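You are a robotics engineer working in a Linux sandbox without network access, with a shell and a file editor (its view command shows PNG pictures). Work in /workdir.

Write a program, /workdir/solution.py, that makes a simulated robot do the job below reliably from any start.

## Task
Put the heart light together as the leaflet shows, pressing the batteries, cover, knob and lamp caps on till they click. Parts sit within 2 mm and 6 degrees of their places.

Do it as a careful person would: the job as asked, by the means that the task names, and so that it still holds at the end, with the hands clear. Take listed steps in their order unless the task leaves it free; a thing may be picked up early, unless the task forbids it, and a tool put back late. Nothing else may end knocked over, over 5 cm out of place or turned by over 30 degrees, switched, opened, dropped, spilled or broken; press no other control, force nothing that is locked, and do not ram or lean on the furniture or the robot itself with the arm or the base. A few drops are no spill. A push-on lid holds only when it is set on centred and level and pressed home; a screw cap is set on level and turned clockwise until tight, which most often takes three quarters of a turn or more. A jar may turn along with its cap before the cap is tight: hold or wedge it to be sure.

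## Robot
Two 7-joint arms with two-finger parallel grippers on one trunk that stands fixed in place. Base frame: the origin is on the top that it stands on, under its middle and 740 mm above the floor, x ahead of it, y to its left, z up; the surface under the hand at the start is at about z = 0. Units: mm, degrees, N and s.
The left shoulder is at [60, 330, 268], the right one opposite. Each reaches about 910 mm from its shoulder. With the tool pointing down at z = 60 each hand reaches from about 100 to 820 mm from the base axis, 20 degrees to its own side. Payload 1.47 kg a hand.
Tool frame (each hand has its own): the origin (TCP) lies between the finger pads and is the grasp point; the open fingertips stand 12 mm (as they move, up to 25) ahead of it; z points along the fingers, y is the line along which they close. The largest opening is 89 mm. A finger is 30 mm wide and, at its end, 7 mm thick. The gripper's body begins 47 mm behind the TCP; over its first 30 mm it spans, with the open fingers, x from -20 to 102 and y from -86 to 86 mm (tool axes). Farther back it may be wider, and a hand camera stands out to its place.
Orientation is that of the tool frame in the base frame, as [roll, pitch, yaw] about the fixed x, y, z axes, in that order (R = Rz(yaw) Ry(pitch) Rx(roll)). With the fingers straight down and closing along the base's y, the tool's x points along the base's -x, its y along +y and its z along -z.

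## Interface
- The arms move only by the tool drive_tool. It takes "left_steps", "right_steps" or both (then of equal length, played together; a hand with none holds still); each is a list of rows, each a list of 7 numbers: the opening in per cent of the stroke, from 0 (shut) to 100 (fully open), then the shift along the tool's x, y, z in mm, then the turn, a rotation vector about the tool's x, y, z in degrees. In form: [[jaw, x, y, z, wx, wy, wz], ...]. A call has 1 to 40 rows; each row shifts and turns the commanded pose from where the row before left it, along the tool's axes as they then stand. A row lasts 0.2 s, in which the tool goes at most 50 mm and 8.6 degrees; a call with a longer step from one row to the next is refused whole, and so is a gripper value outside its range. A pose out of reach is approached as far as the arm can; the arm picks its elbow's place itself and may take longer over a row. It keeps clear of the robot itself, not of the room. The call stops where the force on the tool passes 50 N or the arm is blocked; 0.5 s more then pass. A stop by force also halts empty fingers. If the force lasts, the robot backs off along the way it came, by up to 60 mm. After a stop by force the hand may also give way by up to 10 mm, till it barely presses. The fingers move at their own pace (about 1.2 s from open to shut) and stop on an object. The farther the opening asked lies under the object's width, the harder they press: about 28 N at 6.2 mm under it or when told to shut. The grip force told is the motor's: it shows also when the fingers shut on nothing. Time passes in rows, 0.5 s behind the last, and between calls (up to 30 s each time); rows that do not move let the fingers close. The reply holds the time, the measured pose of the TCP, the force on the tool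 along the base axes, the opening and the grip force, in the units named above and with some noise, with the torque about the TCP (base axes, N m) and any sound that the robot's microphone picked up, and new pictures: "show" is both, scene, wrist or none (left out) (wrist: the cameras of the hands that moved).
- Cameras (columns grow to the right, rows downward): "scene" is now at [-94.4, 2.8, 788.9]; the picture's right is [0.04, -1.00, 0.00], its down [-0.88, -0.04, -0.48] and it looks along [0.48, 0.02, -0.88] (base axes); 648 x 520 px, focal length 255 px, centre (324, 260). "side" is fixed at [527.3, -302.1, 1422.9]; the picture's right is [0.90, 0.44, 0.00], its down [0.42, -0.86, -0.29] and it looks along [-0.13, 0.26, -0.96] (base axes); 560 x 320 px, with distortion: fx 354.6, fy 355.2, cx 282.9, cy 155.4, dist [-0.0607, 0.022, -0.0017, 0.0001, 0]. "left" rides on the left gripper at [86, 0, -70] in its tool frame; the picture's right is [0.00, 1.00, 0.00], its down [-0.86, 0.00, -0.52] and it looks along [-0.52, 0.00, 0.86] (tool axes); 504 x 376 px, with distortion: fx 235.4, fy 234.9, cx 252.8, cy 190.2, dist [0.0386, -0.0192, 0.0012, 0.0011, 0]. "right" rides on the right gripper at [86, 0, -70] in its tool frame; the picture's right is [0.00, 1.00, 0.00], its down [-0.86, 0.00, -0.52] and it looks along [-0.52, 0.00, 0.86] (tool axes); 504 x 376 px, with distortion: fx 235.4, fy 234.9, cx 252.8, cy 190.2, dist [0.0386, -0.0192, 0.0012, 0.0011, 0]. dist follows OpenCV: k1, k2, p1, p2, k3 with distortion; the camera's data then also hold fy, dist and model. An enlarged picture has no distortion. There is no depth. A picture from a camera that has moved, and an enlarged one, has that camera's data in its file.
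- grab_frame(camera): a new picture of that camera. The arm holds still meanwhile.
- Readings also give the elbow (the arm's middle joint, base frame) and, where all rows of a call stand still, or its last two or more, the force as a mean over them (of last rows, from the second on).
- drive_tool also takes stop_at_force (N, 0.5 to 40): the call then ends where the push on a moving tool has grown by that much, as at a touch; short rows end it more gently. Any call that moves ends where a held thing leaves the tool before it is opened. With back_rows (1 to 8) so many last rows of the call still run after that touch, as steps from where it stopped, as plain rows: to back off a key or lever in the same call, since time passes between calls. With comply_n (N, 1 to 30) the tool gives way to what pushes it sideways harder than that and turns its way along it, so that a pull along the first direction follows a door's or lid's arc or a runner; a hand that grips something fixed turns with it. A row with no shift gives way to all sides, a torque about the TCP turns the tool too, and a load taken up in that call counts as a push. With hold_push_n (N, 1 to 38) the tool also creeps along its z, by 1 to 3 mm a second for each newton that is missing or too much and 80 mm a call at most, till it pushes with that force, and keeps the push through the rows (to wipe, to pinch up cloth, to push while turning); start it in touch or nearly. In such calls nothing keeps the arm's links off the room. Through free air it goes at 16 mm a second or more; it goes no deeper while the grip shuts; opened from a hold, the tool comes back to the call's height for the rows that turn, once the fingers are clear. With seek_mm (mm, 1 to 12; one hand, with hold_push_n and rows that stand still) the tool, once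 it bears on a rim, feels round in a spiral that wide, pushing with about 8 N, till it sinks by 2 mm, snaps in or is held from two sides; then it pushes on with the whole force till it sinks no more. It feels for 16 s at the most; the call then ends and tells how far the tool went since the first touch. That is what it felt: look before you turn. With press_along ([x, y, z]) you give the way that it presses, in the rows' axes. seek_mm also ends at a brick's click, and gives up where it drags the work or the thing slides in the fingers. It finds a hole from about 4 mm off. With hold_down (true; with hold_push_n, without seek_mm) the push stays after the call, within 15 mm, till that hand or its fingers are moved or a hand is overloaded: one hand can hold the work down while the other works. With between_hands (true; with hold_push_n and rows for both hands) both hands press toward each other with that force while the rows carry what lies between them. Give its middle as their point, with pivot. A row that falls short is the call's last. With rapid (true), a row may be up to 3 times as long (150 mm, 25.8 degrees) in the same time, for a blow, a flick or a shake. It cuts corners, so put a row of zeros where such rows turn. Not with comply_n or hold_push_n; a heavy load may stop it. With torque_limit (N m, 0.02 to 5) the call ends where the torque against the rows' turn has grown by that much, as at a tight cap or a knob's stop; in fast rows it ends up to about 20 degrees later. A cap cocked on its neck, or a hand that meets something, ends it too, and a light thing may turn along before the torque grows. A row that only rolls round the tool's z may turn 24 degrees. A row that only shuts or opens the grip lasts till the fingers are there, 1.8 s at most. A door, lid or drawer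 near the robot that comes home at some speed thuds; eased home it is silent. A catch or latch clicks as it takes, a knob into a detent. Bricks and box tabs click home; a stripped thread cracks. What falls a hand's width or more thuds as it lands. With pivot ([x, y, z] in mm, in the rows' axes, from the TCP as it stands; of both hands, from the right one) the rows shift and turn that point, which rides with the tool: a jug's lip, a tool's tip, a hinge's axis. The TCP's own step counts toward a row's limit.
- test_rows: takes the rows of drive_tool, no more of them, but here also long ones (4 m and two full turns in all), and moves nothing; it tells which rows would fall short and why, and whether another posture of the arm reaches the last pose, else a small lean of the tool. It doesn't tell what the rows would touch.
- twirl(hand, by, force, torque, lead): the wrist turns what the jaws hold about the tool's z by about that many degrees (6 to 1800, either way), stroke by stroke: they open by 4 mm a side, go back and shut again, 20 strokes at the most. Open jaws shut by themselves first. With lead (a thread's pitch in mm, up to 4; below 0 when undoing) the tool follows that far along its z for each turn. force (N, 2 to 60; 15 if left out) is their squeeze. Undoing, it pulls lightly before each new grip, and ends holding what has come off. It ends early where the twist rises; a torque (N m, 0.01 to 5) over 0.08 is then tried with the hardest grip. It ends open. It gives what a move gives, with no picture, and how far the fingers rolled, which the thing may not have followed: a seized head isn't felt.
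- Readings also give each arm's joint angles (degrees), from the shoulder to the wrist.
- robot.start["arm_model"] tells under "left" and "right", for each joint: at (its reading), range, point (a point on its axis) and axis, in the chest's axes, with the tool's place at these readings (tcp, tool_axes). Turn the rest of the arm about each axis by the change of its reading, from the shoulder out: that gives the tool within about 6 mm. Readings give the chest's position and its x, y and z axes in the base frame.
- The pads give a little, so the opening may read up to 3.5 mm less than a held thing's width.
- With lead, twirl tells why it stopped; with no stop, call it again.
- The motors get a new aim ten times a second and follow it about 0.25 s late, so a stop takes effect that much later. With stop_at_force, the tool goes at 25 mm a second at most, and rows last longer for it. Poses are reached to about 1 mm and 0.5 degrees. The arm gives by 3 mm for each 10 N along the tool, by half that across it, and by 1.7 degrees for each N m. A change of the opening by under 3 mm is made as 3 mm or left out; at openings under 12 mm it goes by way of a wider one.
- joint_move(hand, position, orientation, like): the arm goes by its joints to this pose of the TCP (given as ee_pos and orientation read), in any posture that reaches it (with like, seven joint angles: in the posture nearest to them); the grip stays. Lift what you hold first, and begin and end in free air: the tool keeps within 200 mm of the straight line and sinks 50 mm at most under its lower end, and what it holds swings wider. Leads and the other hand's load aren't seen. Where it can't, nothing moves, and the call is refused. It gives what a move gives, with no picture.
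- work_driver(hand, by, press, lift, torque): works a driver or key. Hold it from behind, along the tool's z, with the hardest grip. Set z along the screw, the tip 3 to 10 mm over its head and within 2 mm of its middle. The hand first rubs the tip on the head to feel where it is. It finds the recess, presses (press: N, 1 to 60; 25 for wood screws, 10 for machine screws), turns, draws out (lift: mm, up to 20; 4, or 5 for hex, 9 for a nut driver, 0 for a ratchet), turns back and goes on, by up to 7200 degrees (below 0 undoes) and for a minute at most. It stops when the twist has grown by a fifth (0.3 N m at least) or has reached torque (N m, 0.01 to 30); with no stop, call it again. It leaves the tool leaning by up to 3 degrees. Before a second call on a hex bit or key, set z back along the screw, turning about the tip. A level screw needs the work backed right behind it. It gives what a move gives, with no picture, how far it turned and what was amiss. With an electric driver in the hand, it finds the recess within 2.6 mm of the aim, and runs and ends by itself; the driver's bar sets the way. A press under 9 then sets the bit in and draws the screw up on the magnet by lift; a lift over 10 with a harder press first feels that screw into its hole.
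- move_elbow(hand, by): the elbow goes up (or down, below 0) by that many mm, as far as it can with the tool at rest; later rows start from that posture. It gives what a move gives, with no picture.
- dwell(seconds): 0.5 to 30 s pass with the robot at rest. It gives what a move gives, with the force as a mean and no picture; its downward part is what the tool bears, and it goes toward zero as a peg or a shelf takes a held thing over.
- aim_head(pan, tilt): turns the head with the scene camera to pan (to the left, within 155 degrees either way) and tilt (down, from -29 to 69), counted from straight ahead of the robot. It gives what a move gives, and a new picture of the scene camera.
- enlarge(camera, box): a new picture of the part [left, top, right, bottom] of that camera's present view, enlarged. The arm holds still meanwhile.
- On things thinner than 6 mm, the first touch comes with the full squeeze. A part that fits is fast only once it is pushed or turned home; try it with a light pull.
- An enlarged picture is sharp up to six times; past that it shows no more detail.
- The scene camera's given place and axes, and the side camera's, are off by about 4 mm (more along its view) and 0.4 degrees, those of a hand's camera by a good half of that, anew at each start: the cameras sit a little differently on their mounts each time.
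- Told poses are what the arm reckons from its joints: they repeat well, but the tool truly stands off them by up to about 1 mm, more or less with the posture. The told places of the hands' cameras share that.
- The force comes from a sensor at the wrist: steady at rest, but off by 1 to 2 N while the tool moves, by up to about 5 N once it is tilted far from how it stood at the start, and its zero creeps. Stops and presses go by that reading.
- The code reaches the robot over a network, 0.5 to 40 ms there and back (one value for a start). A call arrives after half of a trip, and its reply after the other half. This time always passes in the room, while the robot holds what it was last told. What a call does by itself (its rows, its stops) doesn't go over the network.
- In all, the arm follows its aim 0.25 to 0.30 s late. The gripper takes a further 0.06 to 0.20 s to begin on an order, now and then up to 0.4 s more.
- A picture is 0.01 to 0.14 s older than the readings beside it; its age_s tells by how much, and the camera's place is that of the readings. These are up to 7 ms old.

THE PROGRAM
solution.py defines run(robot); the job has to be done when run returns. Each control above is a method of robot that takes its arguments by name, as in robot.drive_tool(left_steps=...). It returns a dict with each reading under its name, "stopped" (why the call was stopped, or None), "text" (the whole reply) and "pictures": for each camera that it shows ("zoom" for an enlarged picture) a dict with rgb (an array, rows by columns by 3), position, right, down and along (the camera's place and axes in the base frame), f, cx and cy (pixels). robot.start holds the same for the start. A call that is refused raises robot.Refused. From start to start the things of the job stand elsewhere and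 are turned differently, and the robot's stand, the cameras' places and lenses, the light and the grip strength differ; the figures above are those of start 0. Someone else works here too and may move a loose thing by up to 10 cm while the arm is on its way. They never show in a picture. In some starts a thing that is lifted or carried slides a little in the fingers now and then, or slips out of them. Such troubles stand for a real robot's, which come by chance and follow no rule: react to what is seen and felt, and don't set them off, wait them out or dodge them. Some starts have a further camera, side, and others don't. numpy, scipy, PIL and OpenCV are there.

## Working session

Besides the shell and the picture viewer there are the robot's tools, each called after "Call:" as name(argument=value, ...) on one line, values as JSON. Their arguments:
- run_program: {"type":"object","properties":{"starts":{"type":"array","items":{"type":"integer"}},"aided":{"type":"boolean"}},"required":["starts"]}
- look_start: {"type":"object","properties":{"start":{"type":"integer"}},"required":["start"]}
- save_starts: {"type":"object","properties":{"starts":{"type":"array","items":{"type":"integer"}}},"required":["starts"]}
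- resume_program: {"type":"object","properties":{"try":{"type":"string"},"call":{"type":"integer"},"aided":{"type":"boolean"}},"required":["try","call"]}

Start 0 reads:
t: 0.0
left_ee_pos: [480.2, 436.5, 326.2]
left_orientation: [-180.0, 0.0, 180.0]
left_ft_force: [0.0, 0.0, 0.0]
left_wrist_torque: [0.0, 0.0, 0.0]
left_gripper_width: 88.8
left_grasp_force: 0.1
left_joint angles: [-22.5, -9.0, 7.6, 110.4, 1.2, 78.5, 164.8]
left_elbow: [68.0, 326.0, 566.2]
right_ee_pos: [381.8, -87.0, 299.8]
right_orientation: [180.0, 0.0, -180.0]
right_ft_force: [0.0, 0.0, 0.0]
right_wrist_torque: [0.0, 0.0, 0.0]
right_gripper_width: 88.8
right_grasp_force: 0.1
right_joint angles: [46.1, -14.9, -8.1, 120.5, -2.1, 74.3, -141.1]
right_elbow: [48.0, -352.9, 565.1]
chest position: [-0.1, -0.1, 267.9]
chest axes: [[1.0, 0.0004, 0.0], [-0.0004, 1.0, 0.0], [0.0, 0.0, 1.0]]
head pan, tilt: [2.4, 61.3]
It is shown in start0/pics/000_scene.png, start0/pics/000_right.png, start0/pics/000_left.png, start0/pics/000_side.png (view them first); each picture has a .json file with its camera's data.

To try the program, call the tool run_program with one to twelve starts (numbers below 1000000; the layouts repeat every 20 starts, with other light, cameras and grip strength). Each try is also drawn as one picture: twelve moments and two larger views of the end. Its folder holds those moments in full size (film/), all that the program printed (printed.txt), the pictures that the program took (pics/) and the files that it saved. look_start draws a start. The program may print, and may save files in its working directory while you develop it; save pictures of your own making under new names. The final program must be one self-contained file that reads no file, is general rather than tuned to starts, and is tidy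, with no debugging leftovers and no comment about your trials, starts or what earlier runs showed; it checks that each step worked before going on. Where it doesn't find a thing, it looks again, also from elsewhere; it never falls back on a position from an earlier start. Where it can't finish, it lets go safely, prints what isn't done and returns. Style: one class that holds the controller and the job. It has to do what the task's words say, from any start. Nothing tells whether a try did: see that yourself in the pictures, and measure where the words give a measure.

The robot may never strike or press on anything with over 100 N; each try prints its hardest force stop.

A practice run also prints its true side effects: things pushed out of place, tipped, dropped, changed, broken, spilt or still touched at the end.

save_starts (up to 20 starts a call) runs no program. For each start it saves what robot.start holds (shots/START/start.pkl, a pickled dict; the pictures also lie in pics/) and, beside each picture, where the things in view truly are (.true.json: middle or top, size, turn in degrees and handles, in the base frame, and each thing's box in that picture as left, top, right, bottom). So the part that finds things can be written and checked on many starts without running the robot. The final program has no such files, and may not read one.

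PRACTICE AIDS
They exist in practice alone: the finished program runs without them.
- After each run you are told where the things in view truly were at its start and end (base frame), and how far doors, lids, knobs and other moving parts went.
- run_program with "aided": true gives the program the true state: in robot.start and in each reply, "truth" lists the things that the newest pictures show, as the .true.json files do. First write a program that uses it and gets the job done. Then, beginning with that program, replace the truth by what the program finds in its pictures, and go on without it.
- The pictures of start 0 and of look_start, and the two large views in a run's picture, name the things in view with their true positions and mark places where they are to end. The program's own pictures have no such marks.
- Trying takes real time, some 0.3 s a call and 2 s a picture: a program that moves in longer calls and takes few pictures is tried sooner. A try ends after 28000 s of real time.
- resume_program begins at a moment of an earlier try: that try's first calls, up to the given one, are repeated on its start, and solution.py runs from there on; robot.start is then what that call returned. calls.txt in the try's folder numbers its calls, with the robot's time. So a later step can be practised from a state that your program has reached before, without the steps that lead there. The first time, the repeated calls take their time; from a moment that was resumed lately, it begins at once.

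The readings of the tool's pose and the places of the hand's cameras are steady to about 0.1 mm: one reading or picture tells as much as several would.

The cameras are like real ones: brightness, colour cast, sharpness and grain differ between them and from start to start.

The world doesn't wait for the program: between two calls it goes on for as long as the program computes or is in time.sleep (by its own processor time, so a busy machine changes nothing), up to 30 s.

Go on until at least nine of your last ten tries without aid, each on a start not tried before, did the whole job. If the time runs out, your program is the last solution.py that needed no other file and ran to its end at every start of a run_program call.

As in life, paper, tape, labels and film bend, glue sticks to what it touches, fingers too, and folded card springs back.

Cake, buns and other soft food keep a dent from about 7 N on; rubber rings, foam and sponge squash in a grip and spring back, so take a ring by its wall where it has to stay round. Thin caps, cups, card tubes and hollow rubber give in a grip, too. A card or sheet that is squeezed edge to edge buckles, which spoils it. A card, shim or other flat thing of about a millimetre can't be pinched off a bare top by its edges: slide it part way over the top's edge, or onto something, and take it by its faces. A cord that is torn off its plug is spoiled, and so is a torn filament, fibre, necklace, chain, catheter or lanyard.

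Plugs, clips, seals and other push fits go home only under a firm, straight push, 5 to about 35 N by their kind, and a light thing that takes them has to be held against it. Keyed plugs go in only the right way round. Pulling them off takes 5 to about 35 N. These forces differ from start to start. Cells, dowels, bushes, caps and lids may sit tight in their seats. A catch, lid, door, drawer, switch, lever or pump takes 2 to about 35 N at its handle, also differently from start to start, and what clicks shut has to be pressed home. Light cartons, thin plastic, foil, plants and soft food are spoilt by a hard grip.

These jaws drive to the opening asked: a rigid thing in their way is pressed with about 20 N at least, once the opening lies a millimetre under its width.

```bash
cd /workdir; ls -laR . | head -50; cat start0/pics/*.json; nproc; free -g; python3 -c "import sys,cv2,numpy,scipy;print(sys.version,cv2.__version__,numpy.__version__,scipy.__version__)"
```

```text
.:
total 16
drwxr-xr-x  4 agent agent 4096 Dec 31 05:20 .
drwxr-xr-x 22 root  root  4096 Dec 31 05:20 ..
drwxr-xr-x  2 agent agent 4096 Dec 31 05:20 pics
drwxr-xr-x  3 agent agent 4096 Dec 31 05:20 start0

./pics:
total 8
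drwxr-xr-x 2 agent agent 4096 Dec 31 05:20 .
drwxr-xr-x 4 agent agent 4096 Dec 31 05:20 ..

./start0:
total 12
drwxr-xr-x 3 agent agent 4096 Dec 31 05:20 .
drwxr-xr-x 4 agent agent 4096 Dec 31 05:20 ..
drwxr-xr-x 2 agent agent 4096 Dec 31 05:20 pics

./start0/pics:
total 1280
drwxr-xr-x 2 agent agent   4096 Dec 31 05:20 .
drwxr-xr-x 3 agent agent   4096 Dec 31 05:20 ..
-rw-r--r-- 1 agent agent    271 Jan  1  1970 000_left.json
-rw-r--r-- 1 agent agent 297671 Jan  1  1970 000_left.png
-rw-r--r-- 1 agent agent    270 Jan  1  1970 000_right.json
-rw-r--r-- 1 agent agent 256679 Jan  1  1970 000_right.png
-rw-r--r-- 1 agent agent    191 Jan  1  1970 000_scene.json
-rw-r--r-- 1 agent agent 468338 Jan  1  1970 000_scene.png
-rw-r--r-- 1 agent agent    274 Jan  1  1970 000_side.json
-rw-r--r-- 1 agent agent 255696 Jan  1  1970 000_side.png
{"position": [394.2, 436.3, 396.0], "right": [-0.0016, 1.0, -0.0001], "down": [0.8567, 0.0014, 0.5158], "along": [0.5158, 0.0009, -0.8567], "f": 235.4, "cx": 252.8, "cy": 190.2, "fy": 234.9, "dist": [0.0386, -0.0192, 0.0012, 0.0011, 0], "model": "radial", "age_s": 0.049}{"position": [296.8, -87.3, 368.9], "right": [-0.0013, 1.0, 0.0007], "down": [0.8564, 0.0007, 0.5164], "along": [0.5164, 0.0011, -0.8564], "f": 235.4, "cx": 252.8, "cy": 190.2, "fy": 234.9, "dist": [0.0386, -0.0192, 0.0012, 0.0011, 0], "model": "radial", "age_s": 0.025}{"position": [-94.4, 2.8, 788.9], "right": [0.0424, -0.9991, 0.0], "down": [-0.8765, -0.0372, -0.48], "along": [0.4795, 0.0204, -0.8773], "f": 254.8, "cx": 324.0, "cy": 260.0, "age_s": 0.039}{"position": [527.3, -302.1, 1422.9], "right": [0.8976, 0.4407, 0.0], "down": [0.4224, -0.8603, -0.2853], "along": [-0.1257, 0.2561, -0.9584], "f": 354.6, "cx": 282.9, "cy": 155.4, "fy": 355.2, "dist": [-0.0607, 0.022, -0.0017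, 0.0001, 0], "model": "radial", "age_s": 0.052}2
               total        used        free      shared  buff/cache   available
Mem:               3           0           3           0           0           3
Swap:              0           0           0
3.13.15 (main, Aug  5 2026, 12:25:43) [GCC 15.3.0] 4.12.0 2.3.5 1.16.1
```

View /workdir/start0/pics/000_scene.png

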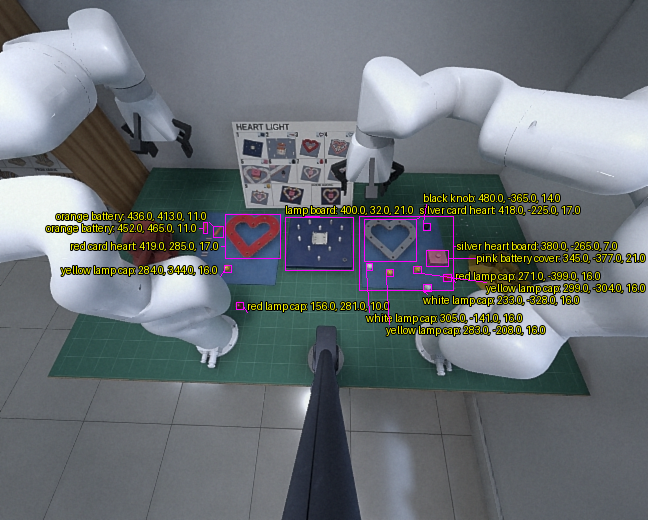

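View /workdir/start0/pics/000_right.png

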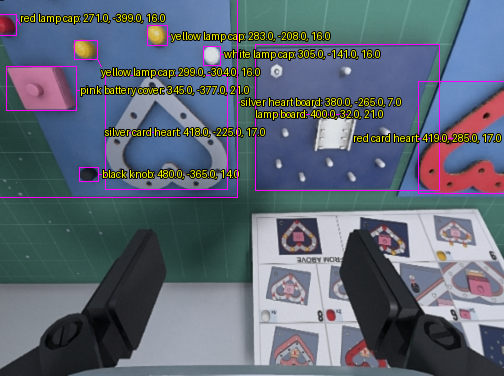

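View /workdir/start0/pics/000_left.png

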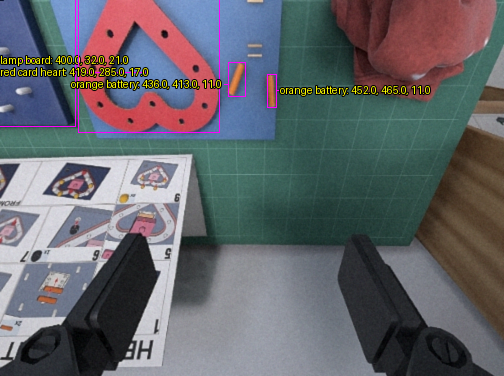

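View /workdir/start0/pics/000_side.png

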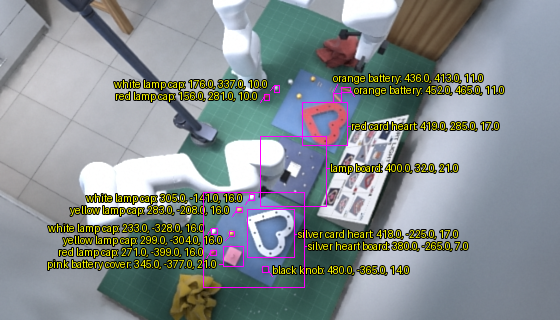

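Call:
save_starts(starts=[0,1,2,3,4,5,6,7,8,9,10,11,12,13,14,15,16,17,18,19])

```text
shots/0: start.pkl, pics/000_scene.true.json, pics/000_right.true.json, pics/000_left.true.json, pics/000_side.true.json
shots/1: start.pkl, pics/000_scene.true.json, pics/000_right.true.json, pics/000_left.true.json, pics/000_side.true.json
shots/2: start.pkl, pics/000_scene.true.json, pics/000_right.true.json, pics/000_left.true.json, pics/000_side.true.json
shots/3: start.pkl, pics/000_scene.true.json, pics/000_right.true.json, pics/000_left.true.json, pics/000_side.true.json
shots/4: start.pkl, pics/000_scene.true.json, pics/000_right.true.json, pics/000_left.true.json, pics/000_side.true.json
shots/5: start.pkl, pics/000_scene.true.json, pics/000_right.true.json, pics/000_left.true.json, pics/000_side.true.json
shots/6: start.pkl, pics/000_scene.true.json, pics/000_right.true.json, pics/000_left.true.json, pics/000_side.true.json
shots/7: start.pkl, pics/000_scene.true.json, pics/000_right.true.json, pics/000_left.true.json, pics/000_side.true.json
shots/8: start.pkl, pics/000_scene.true.json, pics/000_right.true.json, pics/000_left.true.json, pics/000_side.true.json
shots/9: start.pkl, pics/000_scene.true.json, pics/000_right.true.json, pics/000_left.true.json, pics/000_side.true.json
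shots/10: start.pkl, pics/000_scene.true.json, pics/000_right.true.json, pics/000_left.true.json, pics/000_side.true.json
shots/11: start.pkl, pics/000_scene.true.json, pics/000_right.true.json, pics/000_left.true.json, pics/000_side.true.json
shots/12: start.pkl, pics/000_scene.true.json, pics/000_right.true.json, pics/000_left.true.json, pics/000_side.true.json
shots/13: start.pkl, pics/000_scene.true.json, pics/000_right.true.json, pics/000_left.true.json, pics/000_side.true.json
shots/14: start.pkl, pics/000_scene.true.json, pics/000_right.true.json, pics/000_left.true.json, pics/000_side.true.json
shots/15: start.pkl, pics/000_scene.true.json, pics/000_right.true.json, pics/000_left.true.json, pics/000_side.true.json
shots/16: start.pkl, pics/000_scene.true.json, pics/000_right.true.json, pics/000_left.true.json, pics/000_side.true.json
shots/17: start.pkl, pics/000_scene.true.json, pics/000_right.true.json, pics/000_left.true.json, pics/000_side.true.json
shots/18: start.pkl, pics/000_scene.true.json, pics/000_right.true.json, pics/000_left.true.json, pics/000_side.true.json
shots/19: start.pkl, pics/000_scene.true.json, pics/000_right.true.json, pics/000_left.true.json, pics/000_side.true.json
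```

```bash
cd /workdir; cat > solution.py <<'E'
import pickle
def run(robot):
    print({k:v for k,v in robot.start.items() if k!='pictures'})
    r=robot.drive_tool(right_steps=[[100,0,-40,0,0,0,0]]*7, show='both')
    print({k:v for k,v in r.items() if k!='pictures'})
    r=robot.enlarge(camera='scene',box=[225,110,375,220])
    print({k:v for k,v in r.items() if k!='pictures'})
    print({k:(v if k!='rgb' else v.shape) for k,v in r['pictures']['zoom'].items()})
    r=robot.enlarge(camera='scene',box=[230,115,310,175])
    r=robot.enlarge(camera='scene',box=[290,115,370,175])
    r=robot.enlarge(camera='scene',box=[230,155,310,215])
    r=robot.enlarge(camera='scene',box=[290,155,370,215])
    r=robot.enlarge(camera='scene',box=[275,205,365,280])
    r=robot.enlarge(camera='scene',box=[180,205,290,300])
    r=robot.enlarge(camera='scene',box=[350,205,470,300])
E
```

```text
(no output)
```

Call:
run_program(starts=[0], aided=true)

```text
start 0: the program ran to its end; ended at 2 s after 9 calls; force stops 0; side effects: none; picture: runs/002_start0/film.png
truly, at the start (base frame, mm): lamp board middle [400.0, 32.0, 21.0], turned -90.0 degrees; red card heart middle [419.0, 285.0, 17.0], turned -90.0 degrees; silver card heart middle [418.0, -225.0, 17.0], turned -90.0 degrees; orange battery middle [436.0, 413.0, 11.0], turned -24.0 degrees; orange battery middle [452.0, 465.0, 11.0], turned -173.0 degrees; pink battery cover middle [345.0, -377.0, 21.0], turned -90.0 degrees; black knob middle [480.0, -365.0, 14.0], turned 37.0 degrees; red lamp cap middle [156.0, 281.0, 10.0], turned 149.0 degrees; red lamp cap middle [271.0, -399.0, 16.0], turned 4.0 degrees; white lamp cap middle [305.0, -141.0, 16.0], turned -95.0 degrees; white lamp cap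 middle [233.0, -328.0, 16.0], turned 159.0 degrees; white lamp cap middle [176.0, 337.0, 10.0], turned 173.0 degrees; yellow lamp cap middle [283.0, -208.0, 16.0], turned 138.0 degrees; yellow lamp cap middle [284.0, 344.0, 16.0], turned 1.0 degrees; yellow lamp cap middle [299.0, -304.0, 16.0], turned -113.0 degrees; silver heart board middle [380.0, -265.0, 7.0], turned -90.0 degrees
truly, at the end (base frame, mm): lamp board middle [400.0, 32.0, 21.0], turned -90.0 degrees; red card heart middle [419.0, 285.0, 17.0], turned -90.0 degrees; silver card heart middle [418.0, -225.0, 17.0], turned -90.0 degrees; orange battery middle [436.0, 413.0, 11.0], turned -24.0 degrees; orange battery middle [452.0, 465.0, 11.0], turned -173.0 degrees; pink battery cover middle [345.0, -377.0, 21.0], turned -90.0 degrees; black knob middle [480.0, -365.0, 14.0], turned 37.0 degrees; red lamp cap middle [156.0, 281.0, 10.0], turned 149.0 degrees; red lamp cap middle [271.0, -399.0, 16.0], turned 4.0 degrees; white lamp cap middle [305.0, -141.0, 16.0], turned -95.0 degrees; white lamp cap middle [233.0, -328.0, 16.0], turned 159.0 degrees; white lamp cap middle [176.0, 337.0, 10.0], turned 173.0 degrees; yellow lamp cap middle [283.0, -208.0, 16.0], turned 138.0 degrees; yellow lamp cap middle [284.0, 344.0, 16.0], turned 1.0 degrees; yellow lamp cap middle [299.0, -304.0, 16.0], turned -113.0 degrees; silver heart board middle [380.0, -265.0, 7.0], turned -90.0 degrees
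'lamp board', 'centre': [400.0, 32.0, 21.0], 'size': [230.0, 210.0, 42.0], 'yaw': -90.0, 'tilt': 0, 'foot_top_z': [0.0, 42.0]}, {'name': 'red card heart', 'centre': [419.0, 285.0, 17.0], 'size': [202.0, 188.0, 5.0], 'yaw': -90.0, 'tilt': 0, 'foot_top_z': [14.0, 19.0]}, {'name': 'silver card heart', 'centre': [418.0, -225.0, 17.0], 'size': [192.0, 178.0, 5.0], 'yaw': -90.0, 'tilt': 0, 'foot_top_z': [14.0, 19.0]}, {'name': 'orange battery', 'centre': [436.0, 413.0, 11.0], 'size': [44.0, 10.0, 11.0], 'yaw': -24.0, 'tilt': 0, 'foot_top_z': [6.0, 17.0]}, {'name': 'orange battery', 'centre': [452.0, 465.0, 11.0], 'size': [44.0, 10.0, 11.0], 'yaw': -173.0, 'tilt': 0, 'foot_top_z': [6.0, 17.0]}, {'name': 'pink battery cover', 'centre': [345.0, -377.0, 21.0], 'size': [59.0, 53.0, 30.0], 'yaw': -90.0, 'tilt': 0, 'foot_top_z': [6.0, 36.0]}, {'name': 'black knob', 'centre': [480.0, -365.0, 14.0], 'size': [22.0, 22.0, 16.0], 'yaw': 37.0, 'tilt': 0, 'foot_top_z': [6.0, 22.0]}, {'name': 'red lamp cap', 'centre': [156.0, 281.0, 10.0], 'size': [21.0, 21.0, 20.0], 'yaw': 149.0, 'tilt': 0, 'foot_top_z': [0.0, 20.0]}, {'name': 'red lamp cap', 'centre': [271.0, -399.0, 16.0], 'size': [21.0, 21.0, 20.0], 'yaw': 4.0, 'tilt': 0, 'foot_top_z': [6.0, 26.0]}, {'name': 'white lamp cap', 'centre': [305.0, -141.0, 16.0], 'size': [21.0, 21.0, 20.0], 'yaw': -95.0, 'tilt': 0, 'foot_top_z': [6.0, 26.0]}, {'name': 'white lamp cap', 'centre': [233.0, -328.0, 16.0], 'size': [21.0, 21.0, 20.0], 'yaw': 159.0, 'tilt': 0, 'foot_top_z': [6.0, 26.0]}, {'name': 'white lamp cap', 'centre': [176.0, 337.0, 10.0], 'size': [21.0, 21.0, 20.0], 'yaw': 173.0, 'tilt': 0, 'foot_top_z': [0.0, 20.0]}, {'name': 'yellow lamp cap', 'centre': [283.0, -208.0, 16.0], 'size': [21.0, 21.0, 20.0], 'yaw': 138.0, 'tilt': 0, 'foot_top_z':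 [6.0, 26.0]}, {'name': 'yellow lamp cap', 'centre': [284.0, 344.0, 16.0], 'size': [21.0, 21.0, 20.0], 'yaw': 1.0, 'tilt': 0, 'foot_top_z': [6.0, 26.0]}, {'name': 'yellow lamp cap', 'centre': [299.0, -304.0, 16.0], 'size': [21.0, 21.0, 20.0], 'yaw': -113.0, 'tilt': 0, 'foot_top_z': [6.0, 26.0]}, {'name': 'silver heart board', 'centre': [380.0, -265.0, 7.0], 'size': [300.0, 300.0, 14.0], 'yaw': -90.0, 'tilt': 0, 'foot_top_z': [0.0, 14.0]}]}
{'position': array([-94.4,   2.8, 788.9]), 'right': array([ 0.0419, -0.9991,  0.    ]), 'down': array([-0.8765, -0.0368, -0.48  ]), 'along': array([ 0.4795,  0.0201, -0.8773]), 'f': 1100.8, 'cx': 427.7, 'cy': 670.4, 'age_s': 0.035, 'rgb': (520, 648, 3)}
```

```bash
cd /workdir; ls -R runs | head -70; head -c 7000 runs/002_start0/printed.txt; cat runs/002_start0/calls.txt
```

```text
runs:
002_start0

runs/002_start0:
calls.txt
film
film.png
pics
printed.txt
solution.py

runs/002_start0/film:
00_0s.png
01_0s.png
02_0s.png
03_2s.png
04_2s.png
05_2s.png
06_2s.png
07_2s.png
08_2s.png
09_2s.png
10_2s.png
11_2s.png

runs/002_start0/pics:
000_left.json
000_left.png
000_right.json
000_right.png
000_scene.json
000_scene.png
000_side.json
000_side.png
001_right.json
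001_right.png
001_scene.json
001_scene.png
002_zoom.json
002_zoom.png
003_zoom.json
003_zoom.png
004_zoom.json
004_zoom.png
005_zoom.json
005_zoom.png
006_zoom.json
006_zoom.png
007_zoom.json
007_zoom.png
008_zoom.json
008_zoom.png
009_zoom.json
009_zoom.png
{'stopped': None, 'text': 't: 0.0\nleft_ee_pos: [480.2, 436.5, 326.2]\nleft_orientation: [-180.0, 0.0, 180.0]\nleft_ft_force: [0.0, 0.0, 0.0]\nleft_wrist_torque: [0.0, 0.0, 0.0]\nleft_gripper_width: 88.8\nleft_grasp_force: 0.1\nleft_joint angles: [-22.5, -9.0, 7.6, 110.4, 1.2, 78.5, 164.8]\nleft_elbow: [68.0, 326.0, 566.2]\nright_ee_pos: [381.8, -87.0, 299.8]\nright_orientation: [180.0, 0.0, -180.0]\nright_ft_force: [0.0, 0.0, 0.0]\nright_wrist_torque: [0.0, 0.0, 0.0]\nright_gripper_width: 88.8\nright_grasp_force: 0.1\nright_joint angles: [46.1, -14.9, -8.1, 120.5, -2.1, 74.3, -141.1]\nright_elbow: [48.0, -352.9, 565.1]\nchest position: [-0.1, -0.1, 267.9]\nchest axes: [[1.0, 0.0004, 0.0], [-0.0004, 1.0, 0.0], [0.0, 0.0, 1.0]]\nhead pan, tilt: [2.4, 61.3]', 't': 0.0, 'left_ee_pos': [480.2, 436.5, 326.2], 'left_orientation': [-180.0, 0.0, 180.0], 'left_ft_force': [0.0, 0.0, 0.0], 'left_wrist_torque': [0.0, 0.0, 0.0], 'left_gripper_width': 88.8, 'left_grasp_force': 0.1, 'left_joint angles': [-22.5, -9.0, 7.6, 110.4, 1.2, 78.5, 164.8], 'left_elbow': [68.0, 326.0, 566.2], 'right_ee_pos': [381.8, -87.0, 299.8], 'right_orientation': [180.0, 0.0, -180.0], 'right_ft_force': [0.0, 0.0, 0.0], 'right_wrist_torque': [0.0, 0.0, 0.0], 'right_gripper_width': 88.8, 'right_grasp_force': 0.1, 'right_joint angles': [46.1, -14.9, -8.1, 120.5, -2.1, 74.3, -141.1], 'right_elbow': [48.0, -352.9, 565.1], 'chest position': [-0.1, -0.1, 267.9], 'chest axes': [[1.0, 0.0004, 0.0], [-0.0004, 1.0, 0.0], [0.0, 0.0, 1.0]], 'head pan, tilt': [2.4, 61.3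], 'truth': [{'name': 'lamp board', 'centre': [400.0, 32.0, 21.0], 'size': [230.0, 210.0, 42.0], 'yaw': -90.0, 'tilt': 0, 'foot_top_z': [0.0, 42.0]}, {'name': 'red card heart', 'centre': [419.0, 285.0, 17.0], 'size': [202.0, 188.0, 5.0], 'yaw': -90.0, 'tilt': 0, 'foot_top_z': [14.0, 19.0]}, {'name': 'silver card heart', 'centre': [418.0, -225.0, 17.0], 'size': [192.0, 178.0, 5.0], 'yaw': -90.0, 'tilt': 0, 'foot_top_z': [14.0, 19.0]}, {'name': 'orange battery', 'centre': [436.0, 413.0, 11.0], 'size': [44.0, 10.0, 11.0], 'yaw': -24.0, 'tilt': 0, 'foot_top_z': [6.0, 17.0]}, {'name': 'orange battery', 'centre': [452.0, 465.0, 11.0], 'size': [44.0, 10.0, 11.0], 'yaw': -173.0, 'tilt': 0, 'foot_top_z': [6.0, 17.0]}, {'name': 'pink battery cover', 'centre': [345.0, -377.0, 21.0], 'size': [59.0, 53.0, 30.0], 'yaw': -90.0, 'tilt': 0, 'foot_top_z': [6.0, 36.0]}, {'name': 'black knob', 'centre': [480.0, -365.0, 14.0], 'size': [22.0, 22.0, 16.0], 'yaw': 37.0, 'tilt': 0, 'foot_top_z': [6.0, 22.0]}, {'name': 'red lamp cap', 'centre': [156.0, 281.0, 10.0], 'size': [21.0, 21.0, 20.0], 'yaw': 149.0, 'tilt': 0, 'foot_top_z': [0.0, 20.0]}, {'name': 'red lamp cap', 'centre': [271.0, -399.0, 16.0], 'size': [21.0, 21.0, 20.0], 'yaw': 4.0, 'tilt': 0, 'foot_top_z': [6.0, 26.0]}, {'name': 'white lamp cap', 'centre': [305.0, -141.0, 16.0], 'size': [21.0, 21.0, 20.0], 'yaw': -95.0, 'tilt': 0, 'foot_top_z': [6.0, 26.0]}, {'name': 'white lamp cap', 'centre': [233.0, -328.0, 16.0], 'size': [21.0, 21.0, 20.0], 'yaw': 159.0, 'tilt': 0, 'foot_top_z': [6.0, 26.0]}, {'name': 'white lamp cap', 'centre': [176.0, 337.0, 10.0], 'size': [21.0, 21.0, 20.0], 'yaw': 173.0, 'tilt': 0, 'foot_top_z': [0.0, 20.0]}, {'name': 'yellow lamp cap', 'centre': [283.0, -208.0, 16.0], 'size': [21.0, 21.0, 20.0], 'yaw': 138.0, 'tilt':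 0, 'foot_top_z': [6.0, 26.0]}, {'name': 'yellow lamp cap', 'centre': [284.0, 344.0, 16.0], 'size': [21.0, 21.0, 20.0], 'yaw': 1.0, 'tilt': 0, 'foot_top_z': [6.0, 26.0]}, {'name': 'yellow lamp cap', 'centre': [299.0, -304.0, 16.0], 'size': [21.0, 21.0, 20.0], 'yaw': -113.0, 'tilt': 0, 'foot_top_z': [6.0, 26.0]}, {'name': 'silver heart board', 'centre': [380.0, -265.0, 7.0], 'size': [300.0, 300.0, 14.0], 'yaw': -90.0, 'tilt': 0, 'foot_top_z': [0.0, 14.0]}], 'arm_model': {'left': {'at': [-22.51, -8.95, 7.61, 110.4, 1.21, 78.49, 164.8], 'range': [[-175.0, 175.0], [-116.0, 118.0], [-175.0, 175.0], [-3.0, 181.0], [-175.0, 175.0], [-95.0, 178.0], [-175.0, 175.0]], 'point': [[60.0, 330.0, 0.0], [60.0, 330.0, 0.0], [17.9, 312.5, 289.5], [68.0, 325.8, 297.6], [407.2, 416.4, 305.1], [407.2, 416.4, 305.1], [480.5, 436.4, 208.1]], 'axis': [[0.0, 0.0, -1.0], [-0.3828, 0.9238, 0.0], [0.1438, 0.0596, -0.9878], [-0.2585, 0.9658, 0.0206], [-0.9455, -0.2573, 0.1997], [-0.2626, 0.9649, 0.0], [0.0002, 0.0001, 1.0]], 'slides': [False, False, False, False, False, False, False], 'tcp': [480.5, 436.4, 58.3], 'tool_axes': [[-1.0, -0.0004, 0.0002], [-0.0004, 1.0, -0.0001], [-0.0002, -0.0001, -1.0]]}, 'right': {'at': [46.15, -14.87, -8.08, 120.45, -2.12, 74.27, -141.11], 'range': [[-175.0, 175.0], [-116.0, 118.0], [-175.0, 175.0], [-3.0, 181.0], [-175.0, 175.0], [-95.0, 178.0], [-175.0, 175.0]], 'point': [[60.0, -330.0, 0.0], [60.0, -330.0, 0.0], [7.9, -384.2, 283.2], [48.0, -353.1, 296.6], [322.7, -135.1, 278.4], [322.7, -135.1, 278.4], [381.9, -87.3, 181.4]], 'axis': [[0.0, 0.0, 1.0], [-0.7211, 0.6928, 0.0], [-0.1778, -0.1851, 0.9665], [-0.6198, 0.784, 0.0361], [0.7491, 0.6047, -0.2707], [-0.628, 0.7782, 0.0005], [0.0001, 0.0006, -1.0]], 'slides': [False, False, False, False, False, False, False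], 'tcp': [381.9, -87.2, 31.6], 'tool_axes': [[-1.0, -0.0002, -0.0001], [-0.0002, 1.0, 0.0006], [0.0001, 0.0006, -1.0]]}}}
{'stopped': None, 'text': "t: 2.1\nleft_ee_pos: [480.3, 436.3, 326.1]\nleft_orientation: [-180.0, 0.0, 180.0]\nleft_ft_force: [-0.1, 0.0, 0.0]\nleft_wrist_torque: [0.0, -0.02, 0.0]\nleft_gripper_width: 88.8\nleft_grasp_force: 0.1\nleft_joint angles: [-22.5, -9.0, 7.6, 110.4, 1.2, 78.5, 164.8]\nleft_elbow: [68.0, 326.0, 566.2]\nright_ee_pos: [381.5, -367.6, 299.6]\nright_orientation: [179.9, 0.0, -180.0]\nright_ft_force: [-0.2, 0.1, -0.1]\nright_wrist_torque: [-0.01, -0.02, -0.01]\nright_gripper_width: 88.8\nright_grasp_force: 0.0\nright_joint angles: [31.7, -36.0, -29.2, 132.7, -16.8, 80.1, -169.7]\nright_elbow: [-42.2, -423.0, 532.0]\nright joints allow a turn about the tool's z of: [360.0, -70.0]\nchest position: [-0.1, -0.1, 267.9]\nchest axes: [[1.0, -0.0001, 0.0], [0.0001, 1.0, 0.0], [0.0, 0.0, 1.0]]\nhead pan, tilt: [2.4, 61.3]", 't': 2.1, 'left_ee_pos': [480.3, 436.3, 326.1], 'left_orientation': [-180.0, 0.0, 180.0], 'left_ft_force': [-0.1, 0.0, 0.0], 'left_wrist_torque': [0.0, -0.02, 0.0], 'left_gripper_width': 88.8, 'left_grasp_force': 0.1, 'left_joint angles': [-22.5, -9.0, 7.6, 110.4, 1.2, 78.5, 164.8], 'left_elbow': [68.0, 326.0, 566.2], 'right_ee_pos': [381.5, -367.6, 299.6], 'right_orientation': [179.9, 0.0, -180.0], 'right_ft_force': [-0.2, 0.1, -0.1], 'right_wrist_torque': [-0.01, -0.02, -0.01], 'right_gripper_width': 88.8, 'right_grasp_force': 0.0, 'right_joint angles': [31.7, -36.0, -29.2, 132.7, -16.8, 80.1, -169.7], 'right_elbow': [-42.2, -423.0, 532.0], "right joints allow a turn about the tool's z of": [360.0, -70.0], 'chest position': [-0.1, -0.1, 267.9], 'chest axes': [[1.0, -0.0001, 0.0], [0.0001, 1.0, 0.0], [0.0, 0.0, 1.0]],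 'head pan, tilt': [2.4, 61.3], 'truth': [{'na1 2.1 s drive_tool
2 2.1 s enlarge
3 2.2 s enlarge
4 2.2 s enlarge
5 2.2 s enlarge
6 2.2 s enlarge
7 2.2 s enlarge
8 2.2 s enlarge
9 2.3 s enlarge
```

View /workdir/runs/002_start0/film.png

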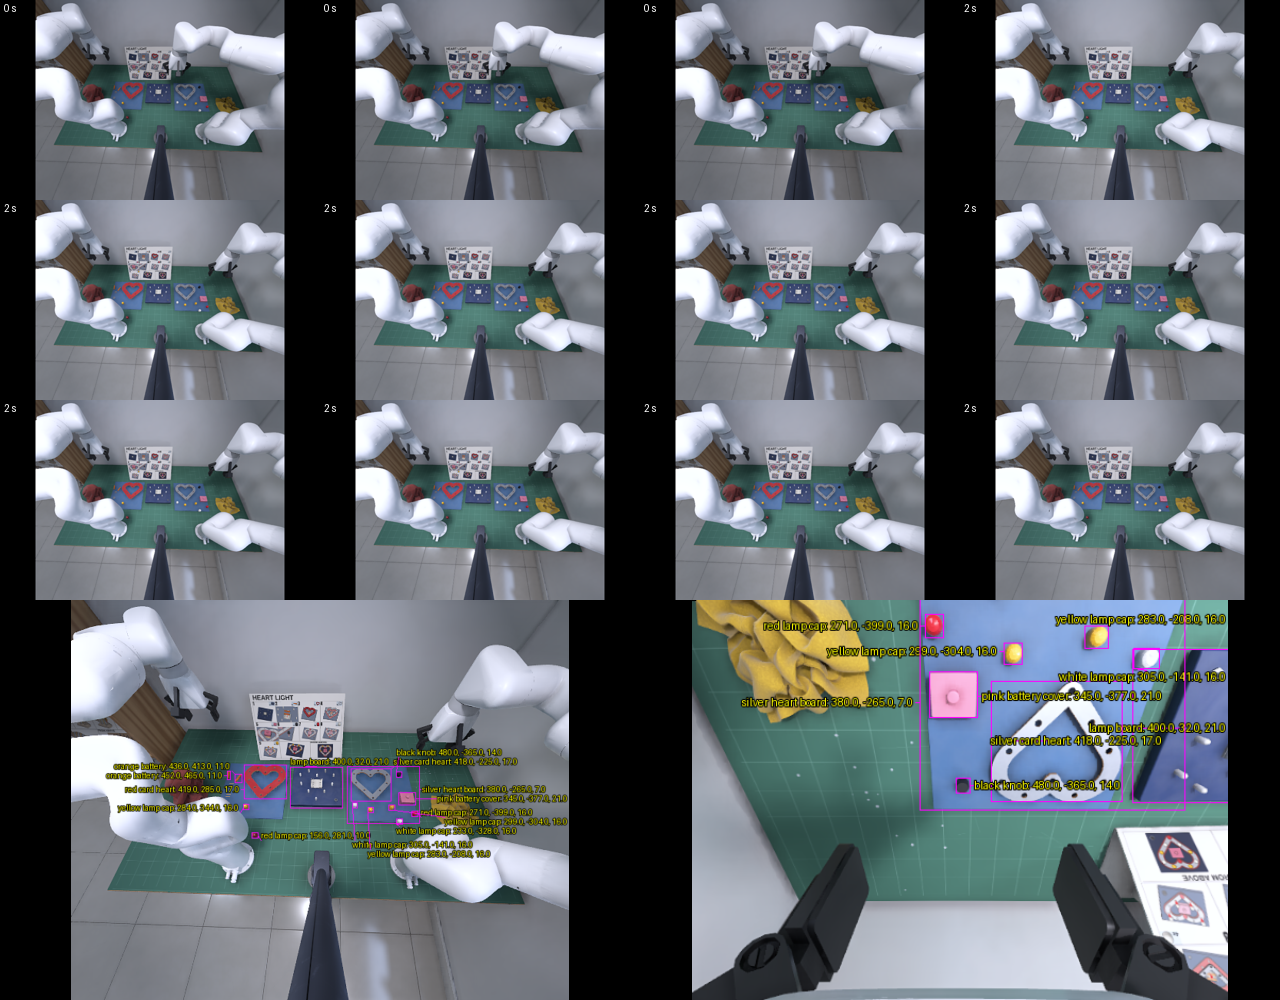

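```bash
cd /workdir; mkdir -p dev v; cat > dev/mont.py <<'E'
import sys,cv2,numpy as np
def mont(ims,cols,w=None):
    if w: ims=[cv2.resize(i,(w,int(i.shape[0]*w/i.shape[1])),interpolation=cv2.INTER_AREA if w<i.shape[1] else cv2.INTER_CUBIC) for i in ims]
    H=max(i.shape[0] for i in ims);W=max(i.shape[1] for i in ims)
    rows=(len(ims)+cols-1)//cols
    o=np.zeros((rows*H,cols*W,3),np.uint8)
    for k,i in enumerate(ims):
        if i.ndim==2: i=cv2.cvtColor(i,cv2.COLOR_GRAY2BGR)
        o[k//cols*H:k//cols*H+i.shape[0],k%cols*W:k%cols*W+i.shape[1]]=i
    return o
if __name__=='__main__':
    out,cols,w=sys.argv[1],int(sys.argv[2]),int(sys.argv[3])
    ims=[]
    for f in sys.argv[4:]:
        i=cv2.imread(f)
        if w: i=cv2.resize(i,(w,int(i.shape[0]*w/i.shape[1])),interpolation=cv2.INTER_AREA if w<i.shape[1] else cv2.INTER_CUBIC)
        p=f.split('/');t=(p[-3][-9:]+'/' if len(p)>2 else '')+p[-1][:-4]
        cv2.putText(i,t,(2,11),0,.4,(0,0,0),3);cv2.putText(i,t,(2,11),0,.4,(0,255,255),1)
        ims.append(i)
    cv2.imwrite(out,mont(ims,cols))
E
python3 dev/mont.py v/a.png 2 0 runs/002_start0/pics/00[3456]_zoom.png;python3 dev/mont.py v/b.png 2 0 runs/002_start0/pics/00[2789]_zoom.png
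```

```text
(no output)
```

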